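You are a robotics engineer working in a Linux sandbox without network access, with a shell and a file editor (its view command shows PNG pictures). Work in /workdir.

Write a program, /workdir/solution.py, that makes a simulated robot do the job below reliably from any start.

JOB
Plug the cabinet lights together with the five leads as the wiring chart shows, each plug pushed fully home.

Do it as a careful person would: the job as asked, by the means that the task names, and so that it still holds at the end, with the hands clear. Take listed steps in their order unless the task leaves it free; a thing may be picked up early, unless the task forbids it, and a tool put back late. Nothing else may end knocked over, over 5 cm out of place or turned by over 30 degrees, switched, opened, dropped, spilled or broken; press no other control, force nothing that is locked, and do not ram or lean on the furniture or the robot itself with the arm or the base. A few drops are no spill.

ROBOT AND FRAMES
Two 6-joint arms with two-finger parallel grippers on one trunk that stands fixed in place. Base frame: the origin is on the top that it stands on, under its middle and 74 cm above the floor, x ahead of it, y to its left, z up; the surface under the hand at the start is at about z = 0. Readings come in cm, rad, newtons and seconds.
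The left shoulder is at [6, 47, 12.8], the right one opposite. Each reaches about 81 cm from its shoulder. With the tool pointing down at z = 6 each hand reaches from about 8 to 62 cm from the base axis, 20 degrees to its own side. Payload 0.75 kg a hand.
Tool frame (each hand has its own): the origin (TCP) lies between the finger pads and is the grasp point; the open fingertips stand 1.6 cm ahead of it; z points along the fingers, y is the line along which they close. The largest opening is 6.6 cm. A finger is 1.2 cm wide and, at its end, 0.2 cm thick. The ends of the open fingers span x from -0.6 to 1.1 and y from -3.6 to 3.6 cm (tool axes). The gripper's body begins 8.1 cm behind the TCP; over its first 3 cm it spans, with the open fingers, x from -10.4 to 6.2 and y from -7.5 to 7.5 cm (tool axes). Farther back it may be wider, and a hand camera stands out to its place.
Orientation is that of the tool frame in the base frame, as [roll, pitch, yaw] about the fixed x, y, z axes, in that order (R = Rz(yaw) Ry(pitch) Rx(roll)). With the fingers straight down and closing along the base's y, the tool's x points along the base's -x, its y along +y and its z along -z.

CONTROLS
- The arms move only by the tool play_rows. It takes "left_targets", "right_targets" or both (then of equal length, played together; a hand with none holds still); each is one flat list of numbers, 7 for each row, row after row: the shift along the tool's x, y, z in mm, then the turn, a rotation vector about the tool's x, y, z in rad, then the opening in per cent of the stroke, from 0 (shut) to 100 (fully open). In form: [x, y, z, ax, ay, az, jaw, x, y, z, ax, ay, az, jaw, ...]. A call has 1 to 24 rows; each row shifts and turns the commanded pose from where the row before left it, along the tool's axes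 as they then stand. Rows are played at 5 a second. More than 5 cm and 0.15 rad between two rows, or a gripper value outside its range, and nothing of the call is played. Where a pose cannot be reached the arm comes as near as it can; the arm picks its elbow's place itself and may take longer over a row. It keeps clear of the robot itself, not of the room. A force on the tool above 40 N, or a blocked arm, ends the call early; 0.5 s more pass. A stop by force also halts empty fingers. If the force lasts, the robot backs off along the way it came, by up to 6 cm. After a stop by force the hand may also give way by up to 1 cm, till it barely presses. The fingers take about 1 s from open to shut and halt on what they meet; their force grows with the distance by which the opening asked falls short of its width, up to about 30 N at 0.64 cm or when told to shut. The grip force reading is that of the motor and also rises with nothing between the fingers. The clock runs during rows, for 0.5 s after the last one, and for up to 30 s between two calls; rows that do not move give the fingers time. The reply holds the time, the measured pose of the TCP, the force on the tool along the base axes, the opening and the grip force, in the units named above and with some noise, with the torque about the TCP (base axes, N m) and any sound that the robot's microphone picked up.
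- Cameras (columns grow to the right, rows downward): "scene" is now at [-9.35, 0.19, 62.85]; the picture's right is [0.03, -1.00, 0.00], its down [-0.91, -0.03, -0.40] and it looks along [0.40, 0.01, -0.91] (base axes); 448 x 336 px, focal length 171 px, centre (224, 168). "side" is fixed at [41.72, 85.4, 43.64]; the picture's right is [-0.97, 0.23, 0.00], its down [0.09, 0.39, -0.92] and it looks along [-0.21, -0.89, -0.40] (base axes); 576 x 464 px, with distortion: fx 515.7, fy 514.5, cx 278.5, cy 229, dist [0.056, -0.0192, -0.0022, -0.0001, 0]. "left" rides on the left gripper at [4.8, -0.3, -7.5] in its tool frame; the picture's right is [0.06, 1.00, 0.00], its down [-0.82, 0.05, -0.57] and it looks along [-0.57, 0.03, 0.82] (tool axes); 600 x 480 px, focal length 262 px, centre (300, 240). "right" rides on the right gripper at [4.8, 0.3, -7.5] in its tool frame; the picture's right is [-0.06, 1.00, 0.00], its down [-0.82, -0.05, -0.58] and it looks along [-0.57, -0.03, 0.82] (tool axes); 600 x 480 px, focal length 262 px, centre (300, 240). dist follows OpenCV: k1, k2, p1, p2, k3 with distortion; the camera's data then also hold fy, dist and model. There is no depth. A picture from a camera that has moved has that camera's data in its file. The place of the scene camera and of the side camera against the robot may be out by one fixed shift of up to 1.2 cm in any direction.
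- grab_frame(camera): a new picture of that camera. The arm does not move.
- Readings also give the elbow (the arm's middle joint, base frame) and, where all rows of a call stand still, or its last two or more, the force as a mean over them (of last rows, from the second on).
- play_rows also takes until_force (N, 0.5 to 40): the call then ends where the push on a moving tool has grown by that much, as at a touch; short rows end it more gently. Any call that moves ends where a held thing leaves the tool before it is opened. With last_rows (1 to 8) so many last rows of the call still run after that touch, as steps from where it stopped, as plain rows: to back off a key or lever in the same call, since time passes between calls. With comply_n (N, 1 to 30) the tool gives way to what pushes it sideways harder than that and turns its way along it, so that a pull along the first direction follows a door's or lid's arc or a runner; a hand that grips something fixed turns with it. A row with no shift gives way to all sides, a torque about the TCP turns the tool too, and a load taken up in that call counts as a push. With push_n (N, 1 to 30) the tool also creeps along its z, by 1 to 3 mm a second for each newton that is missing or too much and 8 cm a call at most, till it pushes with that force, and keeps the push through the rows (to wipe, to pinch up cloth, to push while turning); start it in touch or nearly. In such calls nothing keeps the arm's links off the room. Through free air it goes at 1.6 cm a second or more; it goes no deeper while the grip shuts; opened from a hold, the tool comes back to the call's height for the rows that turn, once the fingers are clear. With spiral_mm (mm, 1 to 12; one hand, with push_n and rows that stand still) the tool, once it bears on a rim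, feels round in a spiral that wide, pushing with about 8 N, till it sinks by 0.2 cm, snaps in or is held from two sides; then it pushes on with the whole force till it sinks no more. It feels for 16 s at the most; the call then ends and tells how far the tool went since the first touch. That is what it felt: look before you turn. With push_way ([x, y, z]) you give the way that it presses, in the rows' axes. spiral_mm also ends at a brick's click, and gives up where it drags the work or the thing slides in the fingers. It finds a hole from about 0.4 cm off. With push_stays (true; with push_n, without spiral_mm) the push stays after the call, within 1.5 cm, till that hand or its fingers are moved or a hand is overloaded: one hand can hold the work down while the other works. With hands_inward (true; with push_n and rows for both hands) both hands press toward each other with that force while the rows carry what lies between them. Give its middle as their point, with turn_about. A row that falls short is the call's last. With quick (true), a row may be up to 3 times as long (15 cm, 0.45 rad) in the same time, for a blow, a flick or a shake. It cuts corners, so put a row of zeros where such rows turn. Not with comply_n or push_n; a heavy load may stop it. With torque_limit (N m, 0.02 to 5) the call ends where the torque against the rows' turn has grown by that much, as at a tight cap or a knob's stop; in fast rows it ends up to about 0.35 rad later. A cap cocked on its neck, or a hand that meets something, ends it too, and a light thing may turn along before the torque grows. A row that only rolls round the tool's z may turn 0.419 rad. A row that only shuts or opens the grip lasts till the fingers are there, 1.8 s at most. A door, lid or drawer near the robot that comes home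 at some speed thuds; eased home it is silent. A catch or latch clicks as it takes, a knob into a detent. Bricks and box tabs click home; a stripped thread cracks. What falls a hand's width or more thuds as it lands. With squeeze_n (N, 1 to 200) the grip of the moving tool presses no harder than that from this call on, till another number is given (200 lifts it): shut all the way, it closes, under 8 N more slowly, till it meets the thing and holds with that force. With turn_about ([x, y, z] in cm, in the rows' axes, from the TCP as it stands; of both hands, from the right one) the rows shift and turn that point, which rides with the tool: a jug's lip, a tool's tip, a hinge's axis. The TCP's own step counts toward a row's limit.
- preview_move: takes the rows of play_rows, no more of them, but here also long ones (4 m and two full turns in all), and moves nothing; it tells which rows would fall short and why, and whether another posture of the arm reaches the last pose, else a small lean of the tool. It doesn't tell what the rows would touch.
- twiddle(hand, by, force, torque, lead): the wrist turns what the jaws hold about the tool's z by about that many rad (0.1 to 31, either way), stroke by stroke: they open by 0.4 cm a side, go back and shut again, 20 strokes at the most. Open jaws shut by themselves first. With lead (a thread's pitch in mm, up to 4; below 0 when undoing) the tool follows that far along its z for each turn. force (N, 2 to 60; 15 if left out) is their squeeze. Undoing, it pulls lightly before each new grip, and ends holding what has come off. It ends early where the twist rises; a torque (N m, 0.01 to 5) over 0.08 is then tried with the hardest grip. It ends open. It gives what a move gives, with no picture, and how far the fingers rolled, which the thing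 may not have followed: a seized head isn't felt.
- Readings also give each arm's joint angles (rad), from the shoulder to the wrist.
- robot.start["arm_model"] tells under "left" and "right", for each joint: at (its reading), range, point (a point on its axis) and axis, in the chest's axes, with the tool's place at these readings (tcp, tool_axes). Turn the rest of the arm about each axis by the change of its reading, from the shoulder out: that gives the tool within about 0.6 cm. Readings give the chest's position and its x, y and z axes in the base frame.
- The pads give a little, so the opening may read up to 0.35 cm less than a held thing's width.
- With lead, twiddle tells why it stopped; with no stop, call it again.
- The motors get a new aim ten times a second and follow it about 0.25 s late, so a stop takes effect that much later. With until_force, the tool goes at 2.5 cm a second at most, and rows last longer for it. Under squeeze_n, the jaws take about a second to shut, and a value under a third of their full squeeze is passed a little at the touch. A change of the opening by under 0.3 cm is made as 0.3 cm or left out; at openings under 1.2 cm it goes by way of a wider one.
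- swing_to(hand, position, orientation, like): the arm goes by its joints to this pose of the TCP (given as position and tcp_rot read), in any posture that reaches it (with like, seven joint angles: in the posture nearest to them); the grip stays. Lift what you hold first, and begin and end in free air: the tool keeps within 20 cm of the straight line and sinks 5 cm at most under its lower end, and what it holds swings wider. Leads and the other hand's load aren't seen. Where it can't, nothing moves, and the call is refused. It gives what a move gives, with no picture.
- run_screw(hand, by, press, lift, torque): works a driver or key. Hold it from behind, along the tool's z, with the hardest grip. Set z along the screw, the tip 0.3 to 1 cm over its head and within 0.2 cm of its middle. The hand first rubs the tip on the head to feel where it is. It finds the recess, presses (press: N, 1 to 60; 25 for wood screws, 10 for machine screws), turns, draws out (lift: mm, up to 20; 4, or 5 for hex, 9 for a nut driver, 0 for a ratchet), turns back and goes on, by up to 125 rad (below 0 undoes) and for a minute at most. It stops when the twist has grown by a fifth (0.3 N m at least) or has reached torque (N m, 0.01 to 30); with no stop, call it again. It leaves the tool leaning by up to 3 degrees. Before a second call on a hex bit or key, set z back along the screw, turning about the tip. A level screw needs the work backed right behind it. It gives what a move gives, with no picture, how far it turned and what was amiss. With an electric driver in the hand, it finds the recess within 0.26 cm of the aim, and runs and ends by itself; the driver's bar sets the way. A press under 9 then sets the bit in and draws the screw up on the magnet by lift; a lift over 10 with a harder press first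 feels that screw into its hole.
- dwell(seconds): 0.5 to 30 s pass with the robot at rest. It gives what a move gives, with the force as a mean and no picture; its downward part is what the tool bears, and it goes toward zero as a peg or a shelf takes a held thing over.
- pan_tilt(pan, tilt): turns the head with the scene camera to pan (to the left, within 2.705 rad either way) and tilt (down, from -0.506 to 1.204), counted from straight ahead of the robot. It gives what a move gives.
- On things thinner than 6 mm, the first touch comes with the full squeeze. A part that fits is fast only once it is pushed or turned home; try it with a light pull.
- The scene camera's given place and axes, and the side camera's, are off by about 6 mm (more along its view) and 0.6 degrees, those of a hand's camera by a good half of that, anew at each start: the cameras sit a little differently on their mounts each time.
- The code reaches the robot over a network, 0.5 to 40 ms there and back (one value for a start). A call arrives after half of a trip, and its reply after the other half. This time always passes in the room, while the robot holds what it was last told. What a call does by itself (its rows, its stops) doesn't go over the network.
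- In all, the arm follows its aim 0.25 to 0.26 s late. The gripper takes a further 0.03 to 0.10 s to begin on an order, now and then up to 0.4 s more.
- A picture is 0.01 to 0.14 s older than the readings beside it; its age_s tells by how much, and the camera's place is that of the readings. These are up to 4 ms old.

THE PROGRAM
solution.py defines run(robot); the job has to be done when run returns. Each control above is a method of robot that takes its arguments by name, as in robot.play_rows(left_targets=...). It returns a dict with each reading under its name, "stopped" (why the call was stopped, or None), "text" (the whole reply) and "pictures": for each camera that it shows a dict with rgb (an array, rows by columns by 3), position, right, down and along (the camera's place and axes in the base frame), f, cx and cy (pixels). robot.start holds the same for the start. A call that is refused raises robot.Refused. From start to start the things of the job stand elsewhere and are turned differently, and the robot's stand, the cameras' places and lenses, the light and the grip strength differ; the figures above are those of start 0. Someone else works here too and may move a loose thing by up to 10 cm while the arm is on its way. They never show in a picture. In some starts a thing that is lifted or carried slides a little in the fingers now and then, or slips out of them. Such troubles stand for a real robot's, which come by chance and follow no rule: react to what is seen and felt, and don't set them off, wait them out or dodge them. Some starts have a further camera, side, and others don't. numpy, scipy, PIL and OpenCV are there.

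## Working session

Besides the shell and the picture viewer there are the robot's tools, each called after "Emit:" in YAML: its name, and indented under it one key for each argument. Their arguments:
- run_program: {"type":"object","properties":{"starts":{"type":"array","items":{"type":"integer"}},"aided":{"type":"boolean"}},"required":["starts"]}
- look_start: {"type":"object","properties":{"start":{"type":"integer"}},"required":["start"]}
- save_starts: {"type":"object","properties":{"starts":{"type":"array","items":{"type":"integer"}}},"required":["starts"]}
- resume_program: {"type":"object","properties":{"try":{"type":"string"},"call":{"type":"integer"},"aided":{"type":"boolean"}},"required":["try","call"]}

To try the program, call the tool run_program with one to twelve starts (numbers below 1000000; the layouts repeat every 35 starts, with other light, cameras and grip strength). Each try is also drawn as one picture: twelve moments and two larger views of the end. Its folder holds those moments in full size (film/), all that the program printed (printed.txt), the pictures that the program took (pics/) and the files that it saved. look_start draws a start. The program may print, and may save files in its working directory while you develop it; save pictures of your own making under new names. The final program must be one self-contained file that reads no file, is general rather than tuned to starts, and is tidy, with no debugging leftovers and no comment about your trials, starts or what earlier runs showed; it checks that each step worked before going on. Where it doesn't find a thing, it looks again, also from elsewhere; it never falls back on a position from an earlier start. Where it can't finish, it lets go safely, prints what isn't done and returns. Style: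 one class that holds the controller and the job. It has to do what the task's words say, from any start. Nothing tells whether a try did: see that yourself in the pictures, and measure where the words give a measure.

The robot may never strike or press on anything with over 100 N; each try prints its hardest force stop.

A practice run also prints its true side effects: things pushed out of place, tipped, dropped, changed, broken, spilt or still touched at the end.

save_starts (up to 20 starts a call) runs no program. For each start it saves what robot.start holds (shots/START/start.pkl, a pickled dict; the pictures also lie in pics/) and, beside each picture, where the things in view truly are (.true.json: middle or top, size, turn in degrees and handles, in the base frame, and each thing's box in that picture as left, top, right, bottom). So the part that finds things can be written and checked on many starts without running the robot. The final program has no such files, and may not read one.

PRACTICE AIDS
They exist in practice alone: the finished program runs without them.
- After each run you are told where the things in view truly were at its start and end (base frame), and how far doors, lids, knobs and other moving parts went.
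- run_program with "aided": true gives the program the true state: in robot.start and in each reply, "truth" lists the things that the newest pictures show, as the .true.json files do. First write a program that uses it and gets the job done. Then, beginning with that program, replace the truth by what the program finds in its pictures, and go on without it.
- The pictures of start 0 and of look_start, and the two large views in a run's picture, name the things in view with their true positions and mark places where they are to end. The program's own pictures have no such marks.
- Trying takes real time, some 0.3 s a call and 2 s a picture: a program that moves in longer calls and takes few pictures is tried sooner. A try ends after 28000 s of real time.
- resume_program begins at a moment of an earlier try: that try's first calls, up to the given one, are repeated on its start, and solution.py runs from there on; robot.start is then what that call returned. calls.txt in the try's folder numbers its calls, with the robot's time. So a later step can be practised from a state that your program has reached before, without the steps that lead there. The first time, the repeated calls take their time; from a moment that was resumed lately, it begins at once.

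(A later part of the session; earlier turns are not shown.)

View /workdir/tmp/b.png

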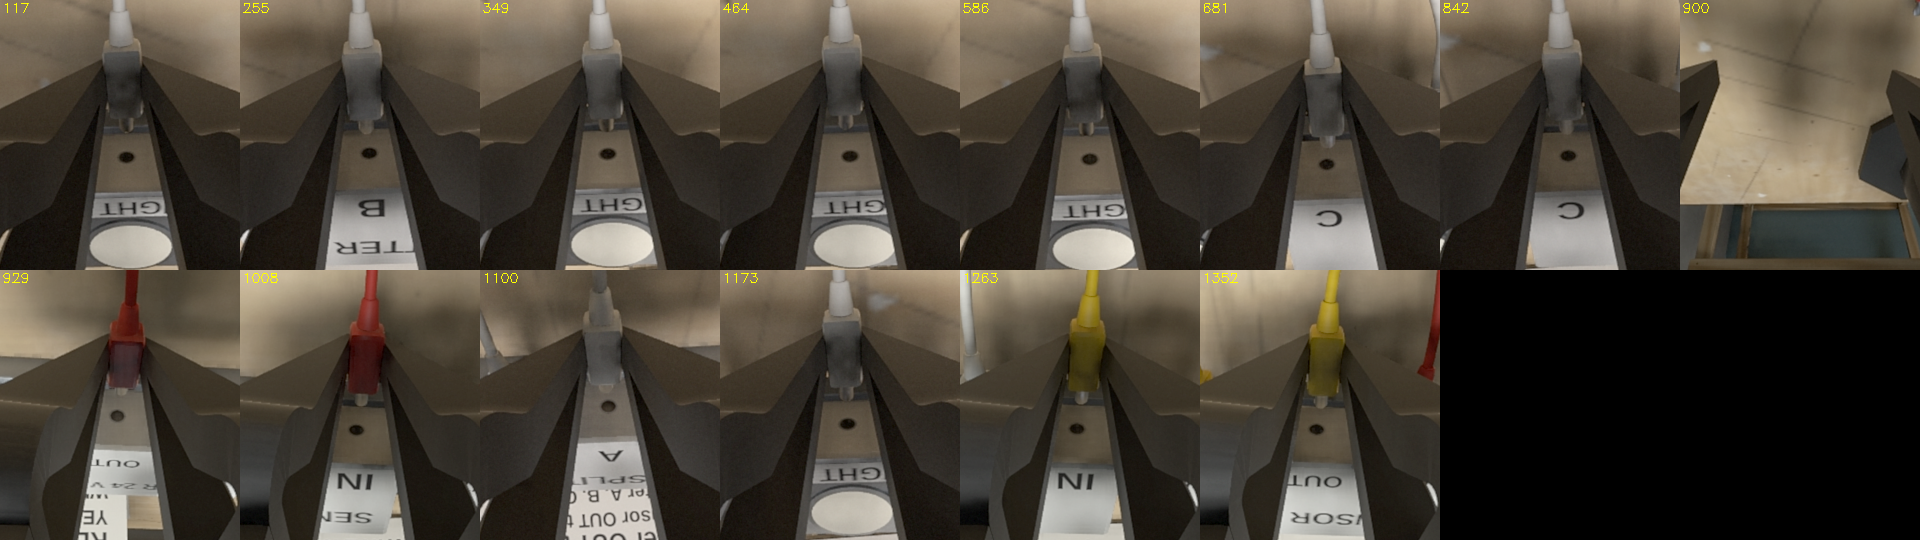

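```bash
cd /workdir && cat src/10_head.py src/20_motion.py
```

```text
"""Plugs the cabinet lights together with the five leads, as the wiring chart shows."""
from collections import Counter
from contextlib import suppress
from itertools import combinations, product
from types import SimpleNamespace as Item

import cv2
import numpy as np
from scipy import ndimage
from scipy.optimize import least_squares
from scipy.spatial.transform import Rotation

HANDS = {"left": 1, "right": -1}
JOINTS = [0, 1, 3, 4, 5, 6]
STROKE = 6.6
FINGERTIP = 1.6
DOWN = np.diag([-1.0, 1.0, -1.0, 1.0])
# How far each joint stays from the ends of its range (rad).
MARGINS = np.array([0.05, 0.05, 0.51, 0.05, 0.03, 0.05])
# How far a joint's command may lead or trail it before friction lets it move, how far it sags on a long lever (rad),
# and its stiffness (N m / rad).
SLACK = np.array([5, 10, 7, 2.3, 1.2, 5]) / 1000
DROOP = np.array([0, -16, -12, 0, 0, 0]) / 1000
STIFFNESS = np.array([79, 170, 183, 61, 160, 12])
# How far an arm may differ from its readings: six joint offsets and the sag of four joints (rad),
# a shift of its foot and of its tool (cm), and a turn of its tool (rad).
ERROR_SIZES = np.array([0.05] * 6 + [0.015] * 4 + [0.3] * 3 + [0.2] * 3 + [0.01] * 3)
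COLOURS = ("white", "yellow", "red")
# The sockets along the rail (cm, to the left), and the pairs of them that the chart joins.
SOCKETS = {"driver OUT": 22.5, "sensor IN": 17, "sensor OUT": 13, "splitter IN": 8, "splitter A": 4,
           "splitter B": 0, "splitter C": -4, "light A": -11, "light B": -19, "light C": -27}
CHART = [("white", "splitter A", "light A"), ("white", "splitter B", "light B"), ("white", "splitter C", "light C"),
         ("yellow", "sensor OUT", "splitter IN"), ("red", "driver OUT", "sensor IN")]
SOCKET_HEIGHT = 3.45
# A plug along its own axis, from the middle of its body (cm), and the cords' lengths between the boots.
BOOT, BODY, PIN, HALF = -2.4, 1.2, 2.2, 0.6
CORDS = {"white": 36.4, "yellow": 21.7, "red": 21.7}
# The step in which a cord is followed (cm).
STEP = 0.4
# A lone plug seen from above: spans along and beside its axis (cm), each with the weight of its colour there.
STENCIL = [(-1.1, 1.1, 0, 0.3, 0.2), (-1.1, 1.1, 0.3, 0.55, 0.5), (-2.3, -1.4, 0, 0.3, 0.2), (-3.2, -2.4, 0, 0.15, 0.1),
           (-1.1, 1.1, 0.8, 1.15, -0.35), (-2.8, -1.7, 0.5, 0.9, -0.15), (1.6, 2.6, 0.3, 0.7, -0.3),
           (2.5, 3.3, 0, 0.4, -0.2)]
# Ways to lean the hand on a plug (roll, pitch, yaw), with what each costs, and the jaw's opening round a plug.
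LEANS = [(0, (0, 0, 0)), (1, (0, 0, 0.2)), (1, (0, 0, -0.2)), (2, (0, -0.25, 0)), (4, (0.2, 0, 0)), (4, (-0.2, 0, 0))]
STEEP_LEANS = [(6, (0.45, 0, 0)), (6, (-0.45, 0, 0)), (6, (0, 0.4, 0)), (6, (0, -0.5, 0))]
OPENING = 2.2
PLUG_WIDTHS, CORD_WIDTHS = (0.9, 1.14), (0.15, 0.5)
CARRY_HEIGHT = 8.5
# A pin's way into its socket: depths (cm), each with the share of the sideways error that is put right by then.
RUN_UP = [(-1.0, 1.0), (-0.6, 0.7), (-0.3, 0.6), (0, 0.6), (0.3, 0.5)]
PUSH_STEP, FULL_PUSH = 2.5, 28
# Where to aim after a miss (cm, sideways and up), and how to turn a plug that sticks in its socket (rad).
RETRIES = [(0, 0.18), (0, -0.18), (0.18, 0), (-0.18, 0), (0, 0.35), (0, -0.35), (0.3, 0), (-0.3, 0)]
WIGGLES = (0.06, -0.06, 0)
# What it costs to lay a lead down elsewhere, to unplug it, and to let a cord hang over a loose plug.
SHIFT_COST, UNPLUG_COST, COVER_COST, HOPELESS = 9, 16, 8, 60
# Where the far end of a hoisted lead may land, how far it hangs behind the hand, and how a held plug may be laid down.
LANDINGS = np.array(list(product(range(12, 27, 2), range(-38, 39, 2))), float)
HANG = 6
RESTS = np.array([(*place, yaw) for place in LANDINGS[::2] for yaw in np.arange(16) * np.pi / 8])
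# The margin of cost by which two ends are surely one lead's; the most moves, and the most looks that find none.
SURE = 6
MOVES, LOOKS = 45, 4
# The robot's own parts that stand on the table: place, radius and height.
POSTS = [((0, 0), 4.8, 3), ((6, 47), 10.3, 3), ((6, -47), 10.3, 3),
         ((-1, 0), 5.5, 70), ((6, 47), 8, 20), ((6, -47), 8, 20)]
# Where the left hand looks from (x, y, z, roll, pitch, yaw in degrees); the right hand mirrors them.
SURVEY = [(32, 9, 20, 0, 0, 0), (22, 9, 20, 0, 0, 0), (17, 9, 20, 0, 15, 0),
          (17, 29, 20, 0, 15, 0), (22, 31, 20, 0, 0, 0), (32, 31, 20, 0, 0, 0)]
CLOSE_SCAN = [(28, 24, 11, 0, -30, 0), (28, 12, 11, 0, -30, 0), (28, -1, 11, -10, -30, 0), (25, 3, 9, 0, 0, 80),
              (25, 8, 9, 0, 0, -70), (25, 14, 9, 0, 0, 0), (25, 24, 9, 0, 0, 70)]
# The space over the table, in cells: GRID[row, column] is the place (x, y) of a cell, LEVELS are the heights.
CELL = 0.1
GRID = np.stack(np.meshgrid(np.arange(-8, 48, CELL), np.arange(-60, 60, CELL), indexing="ij"), -1)
LEVELS = np.arange(0.25, 6.5, 0.3)


class CabinetWiring:
    """Calibrates both arms by their cameras, then traces the leads and plugs them in, one plug at a time."""

    def __init__(self, robot):
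        self.robot = robot
        self.state = robot.start
        self.arms = {hand: self.new_arm(hand) for hand in HANDS}
        self.stencils = self.plug_stencils()
        self.parts = self.plug_parts()
        self.rail, self.plugged, self.leads, self.known = None, set(), [], []
        self.floor, self.plugging, self.unsure, self.snaps, self.setbacks = None, {}, set(), 0, []
        self.misses, self.failures, self.shifted = Counter(), Counter(), Counter()
    # ------------------------------------------------------------------ geometry

    @staticmethod
    def frame(position=(0, 0, 0), turn=None):
        pose = np.eye(4)
        pose[:3, 3] = position
        if turn is not None:
            turn = np.asarray(turn, float)
            pose[:3, :3] = Rotation.from_rotvec(turn).as_matrix() if turn.ndim == 1 else turn
        return pose

    @staticmethod
    def apply(pose, points):
        return np.asarray(points, float) @ pose[:3, :3].T + pose[:3, 3]

    @staticmethod
    def turn_between(a, b):
        return Rotation.from_matrix(b[:3, :3] @ a[:3, :3].T).as_rotvec()

    @staticmethod
    def way(yaw):
        return np.stack([np.cos(yaw), np.sin(yaw)], -1)

    @staticmethod
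    def wrap(angle):
        return (angle + np.pi) % (2 * np.pi) - np.pi

    @staticmethod
    def heading(pose):
        return np.arctan2(pose[1, 0], pose[0, 0])

    def posed(self, stance):
        """The pose for a stance, which is x, y, z, roll, pitch and yaw."""
        return self.frame(stance[:3], Rotation.from_euler("xyz", stance[3:6]).as_matrix())

    @staticmethod
    def stance(pose):
        return np.r_[pose[:3, 3], Rotation.from_matrix(pose[:3, :3]).as_euler("xyz")]

    def tool_pose(self, x, y, z, roll=0.0, pitch=0.0, yaw=0.0):
        """The tool pointing down with its camera facing along yaw, then pitched and rolled."""
        return self.posed([x, y, z, roll, pitch, yaw]) @ DOWN

    # ------------------------------------------------------------------ the arms

    def new_arm(self, hand):
        start = self.robot.start
        model = start["arm_model"][hand]
        chest = self.frame(start["chest position"], np.array(start["chest axes"]).T)
        axes = np.array(model["axis"])[JOINTS] @ chest[:3, :3].T
        tool = Rotation.from_matrix(np.array(model["tool_axes"]).T).as_matrix()
        mount = np.linalg.inv(self.read_pose(hand)) @ self.given_pose(start["pictures"][hand])
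        return Item(axes=axes / np.linalg.norm(axes, axis=1)[:, None],
                    points=self.apply(chest, np.array(model["point"])[JOINTS]),
                    at=np.array(model["at"])[JOINTS], limits=np.array(model["range"])[JOINTS],
                    tool=chest @ self.frame(model["tcp"], tool), errors=np.zeros(len(ERROR_SIZES)),
                    given_mount=mount, mount=mount.copy(), command=None, bias=np.zeros(6), jaw=STROKE,
                    free=None, wood=None)

    def chain(self, hand, q):
        """The tool's pose and the joints' axes and places at the joint angles q."""
        arm = self.arms[hand]
        turns = Rotation.from_rotvec(arm.axes * (q - arm.at)[:, None]).as_matrix()
        pose, axes, points = np.eye(4), np.empty((6, 3)), np.empty((6, 3))
        for j, turn in enumerate(turns):
            axes[j] = pose[:3, :3] @ arm.axes[j]
            points[j] = pose[:3, :3] @ arm.points[j] + pose[:3, 3]
            pose[:3, 3] += pose[:3, :3] @ (arm.points[j] - turn @ arm.points[j])
            pose[:3, :3] = pose[:3, :3] @ turn
        return pose @ arm.tool, axes, points

    def levers(self, hand, q):
        """How the arm's weight bears on each joint, as a share of a long lever."""
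        pose, axes, points = self.chain(hand, q)
        arms = 0.6 * points[4] + 0.4 * pose[:3, 3] - points
        return (arms[:, 0] * axes[:, 1] - arms[:, 1] * axes[:, 0]) / 40

    def true_pose(self, hand, q, levers=None):
        """Where the tool truly is when the joints read q."""
        errors = self.arms[hand].errors
        levers = self.levers(hand, q) if levers is None else levers
        pose = self.chain(hand, q + errors[:6] + np.r_[0, errors[6:10], 0] * levers)[0]
        pose[:3, 3] += errors[10:13]
        return pose @ self.frame(errors[13:16], errors[16:19])

    def jacobian(self, hand, q, point):
        _, axes, points = self.chain(hand, q)
        return np.r_[np.cross(axes, point - points).T, axes.T]

    def solve(self, hand, goal, q, truly=True):
        """The joint angles near q at which the tool has that pose, truly or by its readings; None if there are none."""
        q, scale = np.array(q, float), np.repeat([1, 20], 3)
        for _ in range(30):
            pose = self.true_pose(hand, q) if truly else self.chain(hand, q)[0]
            error = scale * np.r_[goal[:3, 3] - pose[:3, 3], self.turn_between(pose, goal)]
            if np.abs(error).max() < 2e-3:
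                return q
            jacobian = scale[:, None] * self.jacobian(hand, q, pose[:3, 3])
            step = np.linalg.solve(jacobian.T @ jacobian + 0.05 * np.eye(6), jacobian.T @ error)
            q += step * min(1.0, 0.4 / np.abs(step).max())
        return None

    def bearing(self, hand, place):
        shoulder = self.arms[hand].points[0]
        return np.arctan2(place[1] - shoulder[1], place[0] - shoulder[0])

    def posture(self, hand, goal):
        """The joint angles for a pose that points roughly down, or None if it is out of reach."""
        arm, bearing = self.arms[hand], self.bearing(hand, goal[:3, 3])
        if np.linalg.norm(goal[:3, 3] - 18 * goal[:3, 2] - arm.points[1]) > 68:
            return None
        roll = self.wrap(bearing - self.heading(goal @ DOWN))
        q = self.solve(hand, goal, [-HANDS[hand] * bearing, 0.3, 1.4, 0, 1.4, -HANDS[hand] * roll])
        if q is None or np.any(q < arm.limits[:, 0] + MARGINS) or np.any(q > arm.limits[:, 1] - MARGINS):
            return None
        return q

    def read_pose(self, hand):
        turn = Rotation.from_euler("xyz", self.state[hand + "_tcp_rot"]).as_matrix()
        return self.frame(self.state[hand + "_position"], turn)

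    def joints(self, hand):
        """The joint angles, refined by the finer readings of the tool's pose."""
        coarse = np.array(self.state[hand + "_joint angles"])[JOINTS]
        fine = self.solve(hand, self.read_pose(hand), coarse, truly=False)
        return coarse if fine is None else fine

    def tool(self, hand):
        return self.true_pose(hand, self.joints(hand))

    def anchor(self, hand):
        """Makes the commanded pose known by naming it outright."""
        self.arms[hand].command = self.command(hand, self.joints(hand), 0)
        stance = self.stance(self.chain(hand, self.arms[hand].command)[0]).tolist()
        with suppress(self.robot.Refused):
            self.state = self.robot.swing_to(hand=hand, position=stance[:3], orientation=stance[3:],
                                             like=list(self.state[hand + "_joint angles"]))

    def play(self, hand, commands, hold=0):
        """Plays commanded joint angles as rows of the allowed size. Tells whether all were played."""
        arm = self.arms[hand]
        jaw = float(np.clip(100 * arm.jaw / STROKE, 0, 100))
        rows = []
        for command in commands:
            step = np.linalg.inv(self.chain(hand, arm.command)[0]) @ self.chain(hand, command)[0]
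            turn = Rotation.from_matrix(step[:3, :3]).as_rotvec()
            count = int(max(np.linalg.norm(step[:3, 3]) / 4.5, np.linalg.norm(turn) / 0.145)) + 1
            for k in range(count):
                shift = Rotation.from_rotvec(-turn * k / count).apply(step[:3, 3]) * 10 / count
                rows.append([*shift, *(turn / count), jaw])
            arm.command = command
        rows += [[0, 0, 0, 0, 0, 0, jaw]] * hold
        for first in range(0, len(rows), 24):
            targets = [float(value) for row in rows[first:first + 24] for value in row]
            self.state = self.robot.play_rows(**{hand + "_targets": targets})
            self.snaps += "snap" in self.state["text"]
            if self.state["stopped"]:
                arm.command = self.command(hand, self.joints(hand), 0)
                return False
            if "out of reach" in self.state["text"]:
                self.anchor(hand)
                return False
        return True

    def set_jaw(self, hand, width):
        self.arms[hand].jaw = width
        self.play(hand, [], hold=2)
        return self.state[hand + "_width"]

    def command(self, hand, q, ways):
        """What to command so that the joints, moving these ways (-1 to 1), come to rest at q."""
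        return q + DROOP * self.levers(hand, q) + self.arms[hand].bias + SLACK * ways

    def drive(self, hand, postures, hold=1):
        """Takes the joints through these postures, and learns a little of how they stand to their command."""
        last = before = self.joints(hand)
        commands = []
        for q in postures:
            ways = np.clip((q - last) / 0.001, -1, 1)
            commands.append(self.command(hand, q, ways))
            last = q
        if not self.play(hand, commands, hold):
            return False
        moved = (np.abs(ways) == 1) & (np.abs(last - before) > 0.02)
        self.arms[hand].bias += 0.25 * moved * np.clip(last - self.joints(hand), -0.006, 0.006)
        return True

    def edge_on(self, hand, goal, force=np.zeros(3)):
        """Adds to the command what the joints lack for a pose close by, and what they give under a further push."""
        q = self.joints(hand)
        wanted = self.solve(hand, goal, q)
        give = self.jacobian(hand, q, self.apply(goal, [0, 0, FINGERTIP]))[:3].T @ force / 100 / STIFFNESS
        return wanted is not None and self.play(hand, [self.arms[hand].command + wanted - q + give])

    def relax(self, hand):
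        """Takes the strain off the arm."""
        self.play(hand, [self.command(hand, self.joints(hand), 0)], hold=1)

    def tilted(self, hand, pose, sign=1):
        """A pose with the lean away from the shoulder that the tool needs high up, or with that lean taken off."""
        out, height = pose[:2, 3] - self.arms[hand].points[0][:2], pose[2, 3]
        tilt = np.clip(max((np.linalg.norm([*out, height + 5]) - 53) / 20, (height - 34) / 24), 0, 1.1)
        turn = sign * tilt * np.clip((height - 12) / 8, 0, 1) * np.r_[out[1], -out[0], 0] / np.linalg.norm(out)
        return self.frame(pose[:3, 3], Rotation.from_rotvec(turn).as_matrix() @ pose[:3, :3])

    def route(self, hand, start, goal, step):
        """The postures along a straight way between two poses, the wrist turning within its range."""
        a, b = self.stance(start @ DOWN), self.stance(goal @ DOWN)
        for stance in (a, b):
            stance[5] = self.wrap(stance[5] - self.bearing(hand, stance))
        count = int(max(np.linalg.norm(b[:3] - a[:3]) / step, np.abs(b[3:] - a[3:]).max() / min(0.13, 0.1 * step))) + 1
        postures = []
        for stance in np.linspace(a, b, count + 1)[1:]:
            stance[5] += self.bearing(hand, stance)
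            postures.append(self.posture(hand, self.tilted(hand, self.tool_pose(*stance))))
        return [q for q in postures if q is not None] if postures[-1] is not None else []

    def glide(self, hand, *goals, step=3.0, rows=99):
        """Moves along straight lines through these poses, and stops if the tool is held back after so many rows.

        Tells whether the tool got to the last pose."""
        postures = []
        for start, goal in zip((self.tilted(hand, self.tool(hand), -1), *goals), goals):
            route = self.route(hand, start, goal, step)
            if not route:
                return False
            postures += route
        for first in range(0, len(postures), rows):
            stretch = postures[first:first + rows]
            if not self.drive(hand, stretch, hold=first + rows >= len(postures)):
                return False
            if np.linalg.norm((self.tool(hand) - self.true_pose(hand, stretch[-1]))[:3, 3]) > 1.5:
                return False
        return True
```

```bash
cd /workdir && cat src/55_plug.py src/60_hands.py
```

```text
    # ------------------------------------------------------------------ a plug's exact pose

    def plug_parts(self):
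        """The corners of a plug's body, boot, pin and the start of its cord."""
        ring = self.way(np.arange(12) * np.pi / 6)
        square = np.array([(y * a, z * b) for a, b in ((HALF, 0.5), (0.5, HALF)) for y in (-1, 1) for z in (-1, 1)])
        sections = [((-BODY, square), (BODY, square)), ((-BODY, 0.42 * ring), (BOOT, 0.28 * ring)),
                    ((BODY, 0.33 * ring), (PIN, 0.33 * ring)), ((BOOT + 0.1, 0.3 * ring), (BOOT - 1, 0.4 * ring))]
        return [np.array([(x, *point) for x, section in part for point in section]) for part in sections]

    def outline(self, view, pose, colour):
        """Points on the outline of a plug's body and boot, and the outward normals there.

        A white plug's sides take on the table's hue, so only its top counts."""
        parts = [self.parts[0][self.parts[0][:, 2] > (0 if colour == "white" else -1)], *self.parts[1:]]
        flats = [np.float32(self.project(view, self.apply(pose, part))) for part in parts]
        hulls = [cv2.convexHull(flat, returnPoints=False).ravel() for flat in flats]
        points, normals = [], []
        for k in (0, 1):
            for a, b in zip(hulls[k], np.roll(hulls[k], -1)):
                edge = flats[k][b] - flats[k][a]
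                count = int(np.linalg.norm(edge) / np.linalg.norm(np.ptp(flats[0], axis=0)) * 18)
                for share in (np.arange(count) + 0.5) / max(count, 1):
                    pixel = tuple(map(float, flats[k][a] + share * edge))
                    if all(cv2.pointPolygonTest(flats[n][hulls[n]], pixel, True) < -1 for n in range(4) if n != k):
                        points.append(parts[k][a] + share * (parts[k][b] - parts[k][a]))
                        normals.append([edge[1], -edge[0]] / np.linalg.norm(edge))
        return np.array(points).reshape(-1, 3), np.array(normals).reshape(-1, 2)

    def fit_plug(self, views, colour, stance, spreads):
        """Fits the plug's outline to its colour in the views. Gives its stance and the share of the outline seen."""
        images = [self.tints(view)[..., COLOURS.index(colour)] for view in views]
        first = stance = np.array(stance, float)
        for reach in (0.5, 0.4, 0.3, 0.2, 0.15, 0.15):
            marks, count = [], 0
            for view, image in zip(views, images):
                points, normals = self.outline(view, self.posed(stance), colour)
                pixels = self.project(view, self.apply(self.posed(stance), points))
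                steps = np.arange(-20, 21) * 0.5
                lines = np.moveaxis((pixels[:, None] + normals[:, None] * steps[:, None])[..., ::-1], -1, 0)
                values = ndimage.map_coordinates(image, lines, order=1)
                shown = ndimage.map_coordinates(self.arms[view.hand].free, lines, order=0)[:, 16:25].all(1)
                falls = np.maximum(values[:, :-4] - values[:, 4:], 0)
                window = reach * view.f / np.linalg.norm(stance[:3] - view.camera[:3, 3])
                best = np.argmax(falls * np.exp(-0.5 * (steps[2:-2] / window) ** 2), axis=1)
                near = falls ** 2 * (np.abs(np.arange(falls.shape[1]) - best[:, None]) <= 3) + 1e-9
                good = shown & (falls[np.arange(len(best)), best] > 0.2)
                edges = np.sum(pixels * normals, axis=1) + near @ steps[2:-2] / near.sum(1)
                marks.append((view, points[good], normals[good], edges[good]))
                count += shown.sum()

            def misfits(values):
                pose = self.posed(values)
                return np.concatenate([np.sum(self.project(view, self.apply(pose, points)) * normals, axis=1) - edges
                                       for view, points, normals, edges in marks]) - values[6]

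            def costs(values):
                misfit = misfits(values)
                return np.r_[np.sign(misfit) * np.sqrt(np.log1p((misfit / (5 * reach)) ** 2)) * 5 * reach,
                             (values[:6] - first) / spreads, values[6] / 0.5]

            values = least_squares(costs, np.r_[stance, 0], method="lm").x
            stance = values[:6]
        return stance, np.sum(np.abs(misfits(values)) < 1.2) / max(count, 1)

    def inspect(self, views, plug, colour):
        """The stance of a plug that was seen from afar, by close views; None if it isn't there."""
        near = [other for other in self.plug_candidates(self.carve(views)[COLOURS.index(colour)])
                if np.linalg.norm(other.at - plug.at) < 2]
        seen = max(near, key=lambda other: other.score + 0.05 * np.cos(other.yaw - plug.yaw), default=plug)
        if np.cos(seen.yaw - plug.yaw) < 0.7:
            return None
        fits = []
        for height in (HALF, 1.0, 1.5, 2.3, 3.2):
            if abs(height - seen.height) < 1.2 and all(share < 0.8 for _, share in fits):
                guess = [*seen.at, height, 0, 0, seen.yaw]
                fits.append(self.fit_plug(views, colour, guess, [1, 1, 0.3, 0.1, 0.15, 0.3]))
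        stance, share = max(fits, key=lambda fit: fit[1])
        if share < 0.45 or np.linalg.norm(stance[:2] - plug.at) > 2.5:
            return None
        if stance[2] < HALF + 0.3 and abs(stance[4]) < 0.08:
            stance[2], stance[4] = HALF + 0.3 * (stance[2] - HALF), 0
        return stance
    # ------------------------------------------------------------------ where a hand can go

    def room(self, pose, width):
        """The least gap between the hand and the rail, the plugs in it or the robot's own parts."""
        points = [(x, side * (width / 2 + 0.2 + 0.4 * rise), FINGERTIP - rise) for rise in range(9)
                  for x in (-0.26 - 0.15 * rise, 0.74 + 0.3 * rise) for side in (-1, 0, 1)]
        points += product((-10.4, -7, -3.5), (-3.5, 0, 3.5), (-8.1,))
        points += product((0, 3, 6.2), (-7.5, -4, 0, 4, 7.5), (-8.1,))
        points = self.apply(pose, points)
        x, y, z = self.apply(np.linalg.inv(self.rail), points).T
        gaps = [np.max([-x, np.abs(y) - 32, z - 1.85], axis=0), np.max([-x - 0.35, np.abs(y) - 32, z + 1.6], axis=0)]
        for name in self.plugged:
            if np.linalg.norm(self.apply(pose, [0, 0, 1]) - self.seated(name)[:3, 3]) > 1.3:
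                gaps.append(np.max([BOOT - BODY - 1 - x, np.abs(y - SOCKETS[name]) - HALF, z - HALF], axis=0))
        gaps += [np.maximum(np.linalg.norm(points[:, :2] - centre, axis=1) - radius, points[:, 2] - height)
                 for centre, radius, height in POSTS]
        return np.min(gaps)

    def raised(self, pose, height):
        return self.frame([0, 0, height - pose[2, 3]]) @ pose

    def effort(self, hand, pose):
        """What it costs to bring the hand down to this pose; infinite if it can't be done."""
        if self.room(pose, OPENING) < 0.2 or self.room(self.raised(pose, CARRY_HEIGHT), STROKE) < 0.2:
            return np.inf
        low, high = self.posture(hand, pose), self.posture(hand, self.raised(pose, CARRY_HEIGHT + 1))
        if low is None or high is None:
            return np.inf
        return 4 * max(0.85 - high[2], 0) + 30 * max(low[2] - 2.52, 0) + 8 * max(abs(high[5]) - 2.8, 0)

    def grip_pose(self, stance, lean=(0, 0, 0), lowest=0.17):
        """The tool's pose round a plug's body, the fingertips no lower than that."""
        plug = self.posed([*stance[:3], 0, *stance[4:]])
        pose = plug @ self.posed([0, 0, 0, *lean]) @ DOWN @ self.frame([-0.09, 0, -1.17])
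        tips = self.apply(pose, list(product((-0.26, 0.74), (-OPENING / 2 - 0.2, OPENING / 2 + 0.2), (FINGERTIP,))))
        return self.frame([0, 0, max(lowest - 0.07 - tips[:, 2].min(), 0)]) @ pose

    def usual_hold(self, pitch=0.0):
        """A plug's pose in the tool's frame, if it is gripped just as meant."""
        return np.linalg.inv(self.grip_pose([0, 0, 9, 0, 0, 0], (0, pitch, 0))) @ self.frame([0, 0, 9])

    def at_socket(self, mouth, held, roll, depth):
        """The tool's pose that has the held plug's pin that deep in the socket."""
        return mouth @ self.frame([depth - PIN, 0, 0], [roll, 0, 0]) @ np.linalg.inv(held)

    # ------------------------------------------------------------------ taking and putting down

    @staticmethod
    def other(hand):
        return "left" if hand == "right" else "right"

    def rise(self, hand, height):
        pose = self.tool(hand)
        return pose[2, 3] > height - 0.5 or self.glide(hand, self.raised(pose, height), step=1.5)

    def travel(self, hand, goal, **pace):
        """Goes to a pose in free air, round the camera's post."""
        start, stops = self.tool(hand), []
        for pose in (start, goal):
            if pose[0, 3] < 15 and np.linalg.norm(goal[:3, 3] - start[:3, 3]) > 10:
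                stops.append(self.frame([17 - pose[0, 3], 0, 0]) @ pose)
        return self.glide(hand, *[stop for stop in stops if self.posture(hand, stop) is not None], goal, **pace)

    def park(self, hand):
        goal = self.tool_pose(26, 40 * HANDS[hand], 26)
        if np.linalg.norm(self.tool(hand)[:3, 3] - goal[:3, 3]) > 3:
            self.rise(hand, 12)
            self.arms[hand].jaw = STROKE
            self.travel(hand, goal, step=4.0)

    def close_views(self, hand, grip):
        """Views of the place of a grip: from both sides, and last from above."""
        above, poses, views = self.raised(grip, CARRY_HEIGHT), [], []
        for side in (-1, 1):
            for out, rise in ((6, -1), (6, 1), (4, 1)):
                pose = self.frame([0, 0, rise]) @ above @ self.frame([-2, side * out, 0])
                if self.room(pose, STROKE) > 0.8 and self.posture(hand, pose) is not None:
                    poses.append(pose)
                    break
        self.arms[hand].jaw = STROKE
        if not self.travel(hand, self.frame([0, 0, 1]) @ above):
            return []
        for pose in [*poses, above]:
            if not self.glide(hand, pose):
                return []
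            views.append(self.look(hand))
        return views

    def close_in(self, hand, grip, heights):
        """Edges down to a grip from these heights, unless the fingers meet something. Tells whether it got there."""
        for height in (*heights, 0, 0, 0):
            if not self.edge_on(hand, self.frame([0, 0, height]) @ grip):
                return False
            off = np.abs(self.apply(np.linalg.inv(grip) @ self.tool(hand), [0, 0, 1]) - [0, 0, 1]).max()
            if off < 0.12 or self.state[hand + "_contact_force"][2] > 12:
                break
        return off < 0.5

    def clasp(self, hand, grip, widths):
        """Goes down to the grip and shuts the fingers. Lets go again unless they hold something of such a width."""
        self.arms[hand].jaw = OPENING
        if (self.glide(hand, self.frame([0, 0, 2.8]) @ grip, step=1.2) and self.close_in(hand, grip, (1.8, 1.0, 0.4))
                and widths[0] < self.set_jaw(hand, 0) < widths[1]):
            return True
        self.let_go(hand)
        return False

    def let_go(self, hand):
        """Opens the fingers and draws them up."""
        self.set_jaw(hand, OPENING)
        if self.tool(hand)[2, 3] < CARRY_HEIGHT - 1:
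            self.glide(hand, self.tool(hand) @ self.frame([0, 0, -2.5]), step=0.8)
        self.rise(hand, CARRY_HEIGHT + 1)

    def holding(self, hand):
        return self.arms[hand].jaw == 0 and self.state[hand + "_width"] > 0.12

    def put_down(self, hand):
        """Lets go, first lowering to the open table anything that is held aloft."""
        pose = self.tool(hand)
        if self.holding(hand) and pose[2, 3] > CARRY_HEIGHT - 1:
            place = self.within_reach(hand, np.minimum(pose[:2, 3], [22, np.inf]))
            self.glide(hand, self.tool_pose(*place, 3, 0, 0, self.bearing(hand, place)), step=1.2)
        self.let_go(hand)

    def take_plug(self, move):
        """Grips a loose plug, along its slope if the hand can. Gives its pose in the tool's frame, or None."""
        hand, plug, lean = move.hand, move.plug, move.lean
        views = self.close_views(hand, self.grip_pose([*plug.at, HALF, 0, 0, plug.yaw], lean))
        stance = self.inspect(views, plug, move.lead.colour) if views else None
        if stance is None:
            return None
        grips = [self.grip_pose(stance * [1, 1, 1, 1, share, 1], lean, move.lowest) for share in (1, 0.5, 0)]
        grips = [grip for grip in grips if self.room(grip, OPENING) > 0.05 and self.posture(hand, grip) is not None]
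        if not grips or not self.clasp(hand, grips[0], PLUG_WIDTHS):
            return None
        stance[2] += HALF * (np.cos(lean[0]) + abs(np.sin(lean[0])) - 1)
        held = self.stance(DOWN @ np.linalg.inv(self.tool(hand)) @ self.posed(stance))
        return DOWN @ self.posed([held[0], 0, held[2], 0, held[4], np.pi * (np.cos(lean[2]) < 0)])

    def take(self, move):
        """Takes hold of a lead as planned. Gives a plug's pose in the tool's frame, or None if it has no hold."""
        hand, name, held = move.hand, move.plug.socket, self.usual_hold()
        self.park(self.other(hand))
        if not name and not move.along:
            return self.take_plug(move)
        roll = self.plugging[hand, name][1] if name else 0
        grip = self.at_socket(self.socket(name), held, roll, 0.9) if name else move.grip
        widths = PLUG_WIDTHS if name else CORD_WIDTHS
        if not self.travel(hand, self.raised(grip, CARRY_HEIGHT + 1)) or not self.clasp(hand, grip, widths):
            return None
        if name and not self.pull_out(hand, name, held, roll):
            self.let_go(hand)
            return None
        return held

    def within_reach(self, hand, places):
        """The nearest places over which the hand can be held high, clear of the camera's post."""
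        shoulder = self.arms[hand].points[0][:2]
        out = np.maximum(places, [17, -np.inf]) - shoulder
        far = np.linalg.norm(out, axis=-1, keepdims=True)
        return shoulder + out * np.clip(far, 24, 51) / far

    def hoist(self, move, goal):
        """Lifts a loose lead clear of the others and lays it out from its landing place to the goal."""
        hand, start, height = move.hand, self.tool(move.hand), CORDS[move.lead.colour] - move.along + 10
        place, yaw = self.within_reach(hand, start[:2, 3]), self.heading(goal @ DOWN)
        wrist = np.clip(self.wrap(self.heading(start @ DOWN) - self.bearing(hand, start[:2, 3])), -2.4, 2.4)
        lifted = self.tool_pose(*place, height, 0, 0, self.bearing(hand, place) + wrist)
        landing = self.within_reach(hand, move.landing + HANG * self.way(yaw - move.turn))
        over = self.tool_pose(*landing, height, 0, 0, yaw)
        return (self.glide(hand, self.frame([0, 0, 2.5]) @ start, lifted, step=1.2, rows=3)
                and self.glide(hand, over, step=1.5, rows=6) and self.play(hand, [], hold=10)
                and self.glide(hand, self.raised(over, height - 6), self.raised(goal, CARRY_HEIGHT), step=1.2, rows=6))

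    def drag(self, move, goal):
        """Lifts the loose end of a lead that is plugged in, giving its cord slack, and brings it over the goal."""
        hand, start = move.hand, self.tool(move.hand)
        back = np.r_[move.partner.at + 3 * BOOT * self.way(move.partner.yaw) - start[:2, 3], 0]
        lifted = self.raised(self.frame(back * 3 / max(np.linalg.norm(back), 3)) @ start, CARRY_HEIGHT)
        if self.posture(hand, lifted) is None or self.room(lifted, OPENING) < 0.2:
            lifted = self.raised(start, CARRY_HEIGHT)
        return (self.glide(hand, self.frame([0, 0, 2.5]) @ start, lifted, step=1.0, rows=3)
                and self.travel(hand, self.raised(goal, CARRY_HEIGHT), step=1.5, rows=2))

    def carry(self, move, goal):
        """Brings what is held over the goal. Puts it back if the cord is caught."""
        hand, start, width = move.hand, self.tool(move.hand), self.state[move.hand + "_width"]
        arrived = self.drag(move, goal) if move.landing is None else self.hoist(move, goal)
        if arrived and self.state[hand + "_width"] > 0.6 * width:
            return True
        if self.holding(hand) and self.travel(hand, self.raised(start, CARRY_HEIGHT), step=1.5):
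            self.glide(hand, self.frame([0, 0, 0.4]) @ start, step=1.0)
        self.put_down(hand)
        return False

    def lay_down(self, move):
        """Carries what is held to its place on the table, and lets go of it. Tells whether it got there."""
        if not self.carry(move, move.goal):
            return False
        self.glide(move.hand, move.goal, step=1.0)
        self.let_go(move.hand)
        return True

    # ------------------------------------------------------------------ plugging in

    def pin(self, hand, mouth, held):
        """Where the held pin's tip is, seen from a socket's mouth."""
        return self.apply(np.linalg.inv(mouth) @ self.tool(hand) @ held, [PIN, 0, 0])

    def press(self, hand, mouth, held, roll):
        """Steers the pin up to the socket and pushes for as long as it gives way. Tells whether it snapped home."""
        snaps, depths = self.snaps, []
        for depth, gain in RUN_UP:
            aside = (1 - gain) * self.pin(hand, mouth, held) * [0, 1, 1]
            self.edge_on(hand, self.at_socket(mouth @ self.frame(aside), held, roll, depth))
            if self.pin(hand, mouth, held)[0] < depth - 0.45:
                break
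        for force in np.arange(0, FULL_PUSH - 1, PUSH_STEP):
            x, y, z = self.pin(hand, mouth, held)
            depths.append(x)
            self.robot.note("press", force=force, depth=x, off=np.array([y, z]))  # dev
            if self.snaps > snaps or force >= 10 and x < 0.5 and x - depths[-4] < 0.05:
                break
            # A shoulder that trails by much soon counts as blocked, so the rest of the push then comes at once.
            strained = abs(self.arms[hand].command[0] - self.joints(hand)[0]) > 0.112
            goal = self.frame(mouth[:3, :3] @ [0.05, -0.3 * y, -0.3 * z]) @ self.tool(hand)
            if not self.edge_on(hand, goal, (FULL_PUSH - force if strained else PUSH_STEP) * mouth[:3, 0]) or strained:
                break
        self.relax(hand)
        return self.snaps > snaps

    def shove(self, hand, mouth, held, roll, force):
        """Pushes a plug that is in its socket with this force at once, or pulls it, and eases off again."""
        self.edge_on(hand, self.at_socket(mouth, held, roll, self.pin(hand, mouth, held)[0]), force * mouth[:3, 0])
        self.relax(hand)

    def regrip(self, hand, mouth, roll):
        """Takes a fresh grip on a plug that stands in its socket. Tells whether it is still there."""
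        grip = self.at_socket(mouth, self.usual_hold(), roll, 0.65)
        self.set_jaw(hand, OPENING)
        if self.close_in(hand, grip, (0,)):
            return self.set_jaw(hand, 0) > PLUG_WIDTHS[0]
        return self.clasp(hand, grip, PLUG_WIDTHS)

    def wiggle(self, hand, mouth, held, roll):
        """Shoves a plug that sticks in its socket, turned a little this way and that. Tells whether it snapped home."""
        snaps = self.snaps
        for turn in WIGGLES:
            self.shove(hand, mouth @ self.frame(turn=[0, 0, turn]), held, roll, FULL_PUSH)
            if self.snaps > snaps:
                return True
        return False

    def press_flush(self, hand, mouth, held, roll):
        """Shoves a plug that has snapped in the last of the way, as it is held and again with a square grip."""
        self.shove(hand, mouth, held, roll, FULL_PUSH)
        if self.regrip(hand, mouth, roll):
            self.shove(hand, mouth, self.usual_hold(), roll, FULL_PUSH)

    def pull_out(self, hand, name, held, roll):
        """Draws the held plug out of its socket, pulling harder each time. Tells whether it came."""
        mouth = self.socket(name)
        for share in (0.3, 0.6, 1, 1):
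            self.shove(hand, mouth, held, roll, -share * FULL_PUSH)
            if self.pin(hand, mouth, held)[0] < -0.6:
                break
        else:
            return False
        if self.state[hand + "_width"] < PLUG_WIDTHS[0]:
            return False
        self.plugged.discard(name)
        self.unsure.discard(name)
        return True

    def push_home(self, hand, name, roll):
        """Takes a fresh grip on a plug that sticks in its socket, and shoves it. Tells whether it is left in there."""
        mouth, held = self.socket(name), self.usual_hold()
        for _ in range(3):
            if not self.regrip(hand, mouth, roll):
                return False
            if self.wiggle(hand, mouth, held, roll):
                return True
        self.unsure.add(name)
        self.failures[hand, name] += 1
        return True

    def plug_in(self, hand, name, held, roll):
        """Brings the held plug home in the socket, trying round about where it misses. Tells whether it is in."""
        mouth = self.socket(name)
        for attempt in range(5):
            aim = mouth @ self.frame([0, *RETRIES[self.misses[name] % len(RETRIES)]]) if attempt else mouth
            self.misses[name] += attempt > 0
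            if not self.glide(hand, *[self.at_socket(aim, held, roll, depth) for depth in (-2.6, -1.5)], step=0.8):
                return False
            view = self.look(hand)
            hole = self.see_hole(view, mouth, 0.4, np.ones(view.rgb.shape[:2]))
            self.robot.note("aim", hole=None if hole is None else self.apply(np.linalg.inv(mouth), hole), held=held, mouth=mouth)  # dev
            if hole is not None:
                aim = self.frame(0.6 * (hole - mouth[:3, 3])) @ aim
            if self.press(hand, aim, held, roll):
                return True
            self.look(hand)  # dev
            depth = self.pin(hand, aim, held)[0]
            if depth < 0.65:
                self.glide(hand, self.frame(-1.2 * mouth[:3, 0]) @ self.tool(hand), step=0.5)
                if self.pin(hand, aim, held)[0] < depth - 0.55:
                    # A pin that met the rail early has slid forward in the fingers.
                    held = held @ self.frame([max(-depth - 0.1, 0), 0, 0])
                    continue
                self.relax(hand)
            return self.push_home(hand, name, roll)
        return False
```

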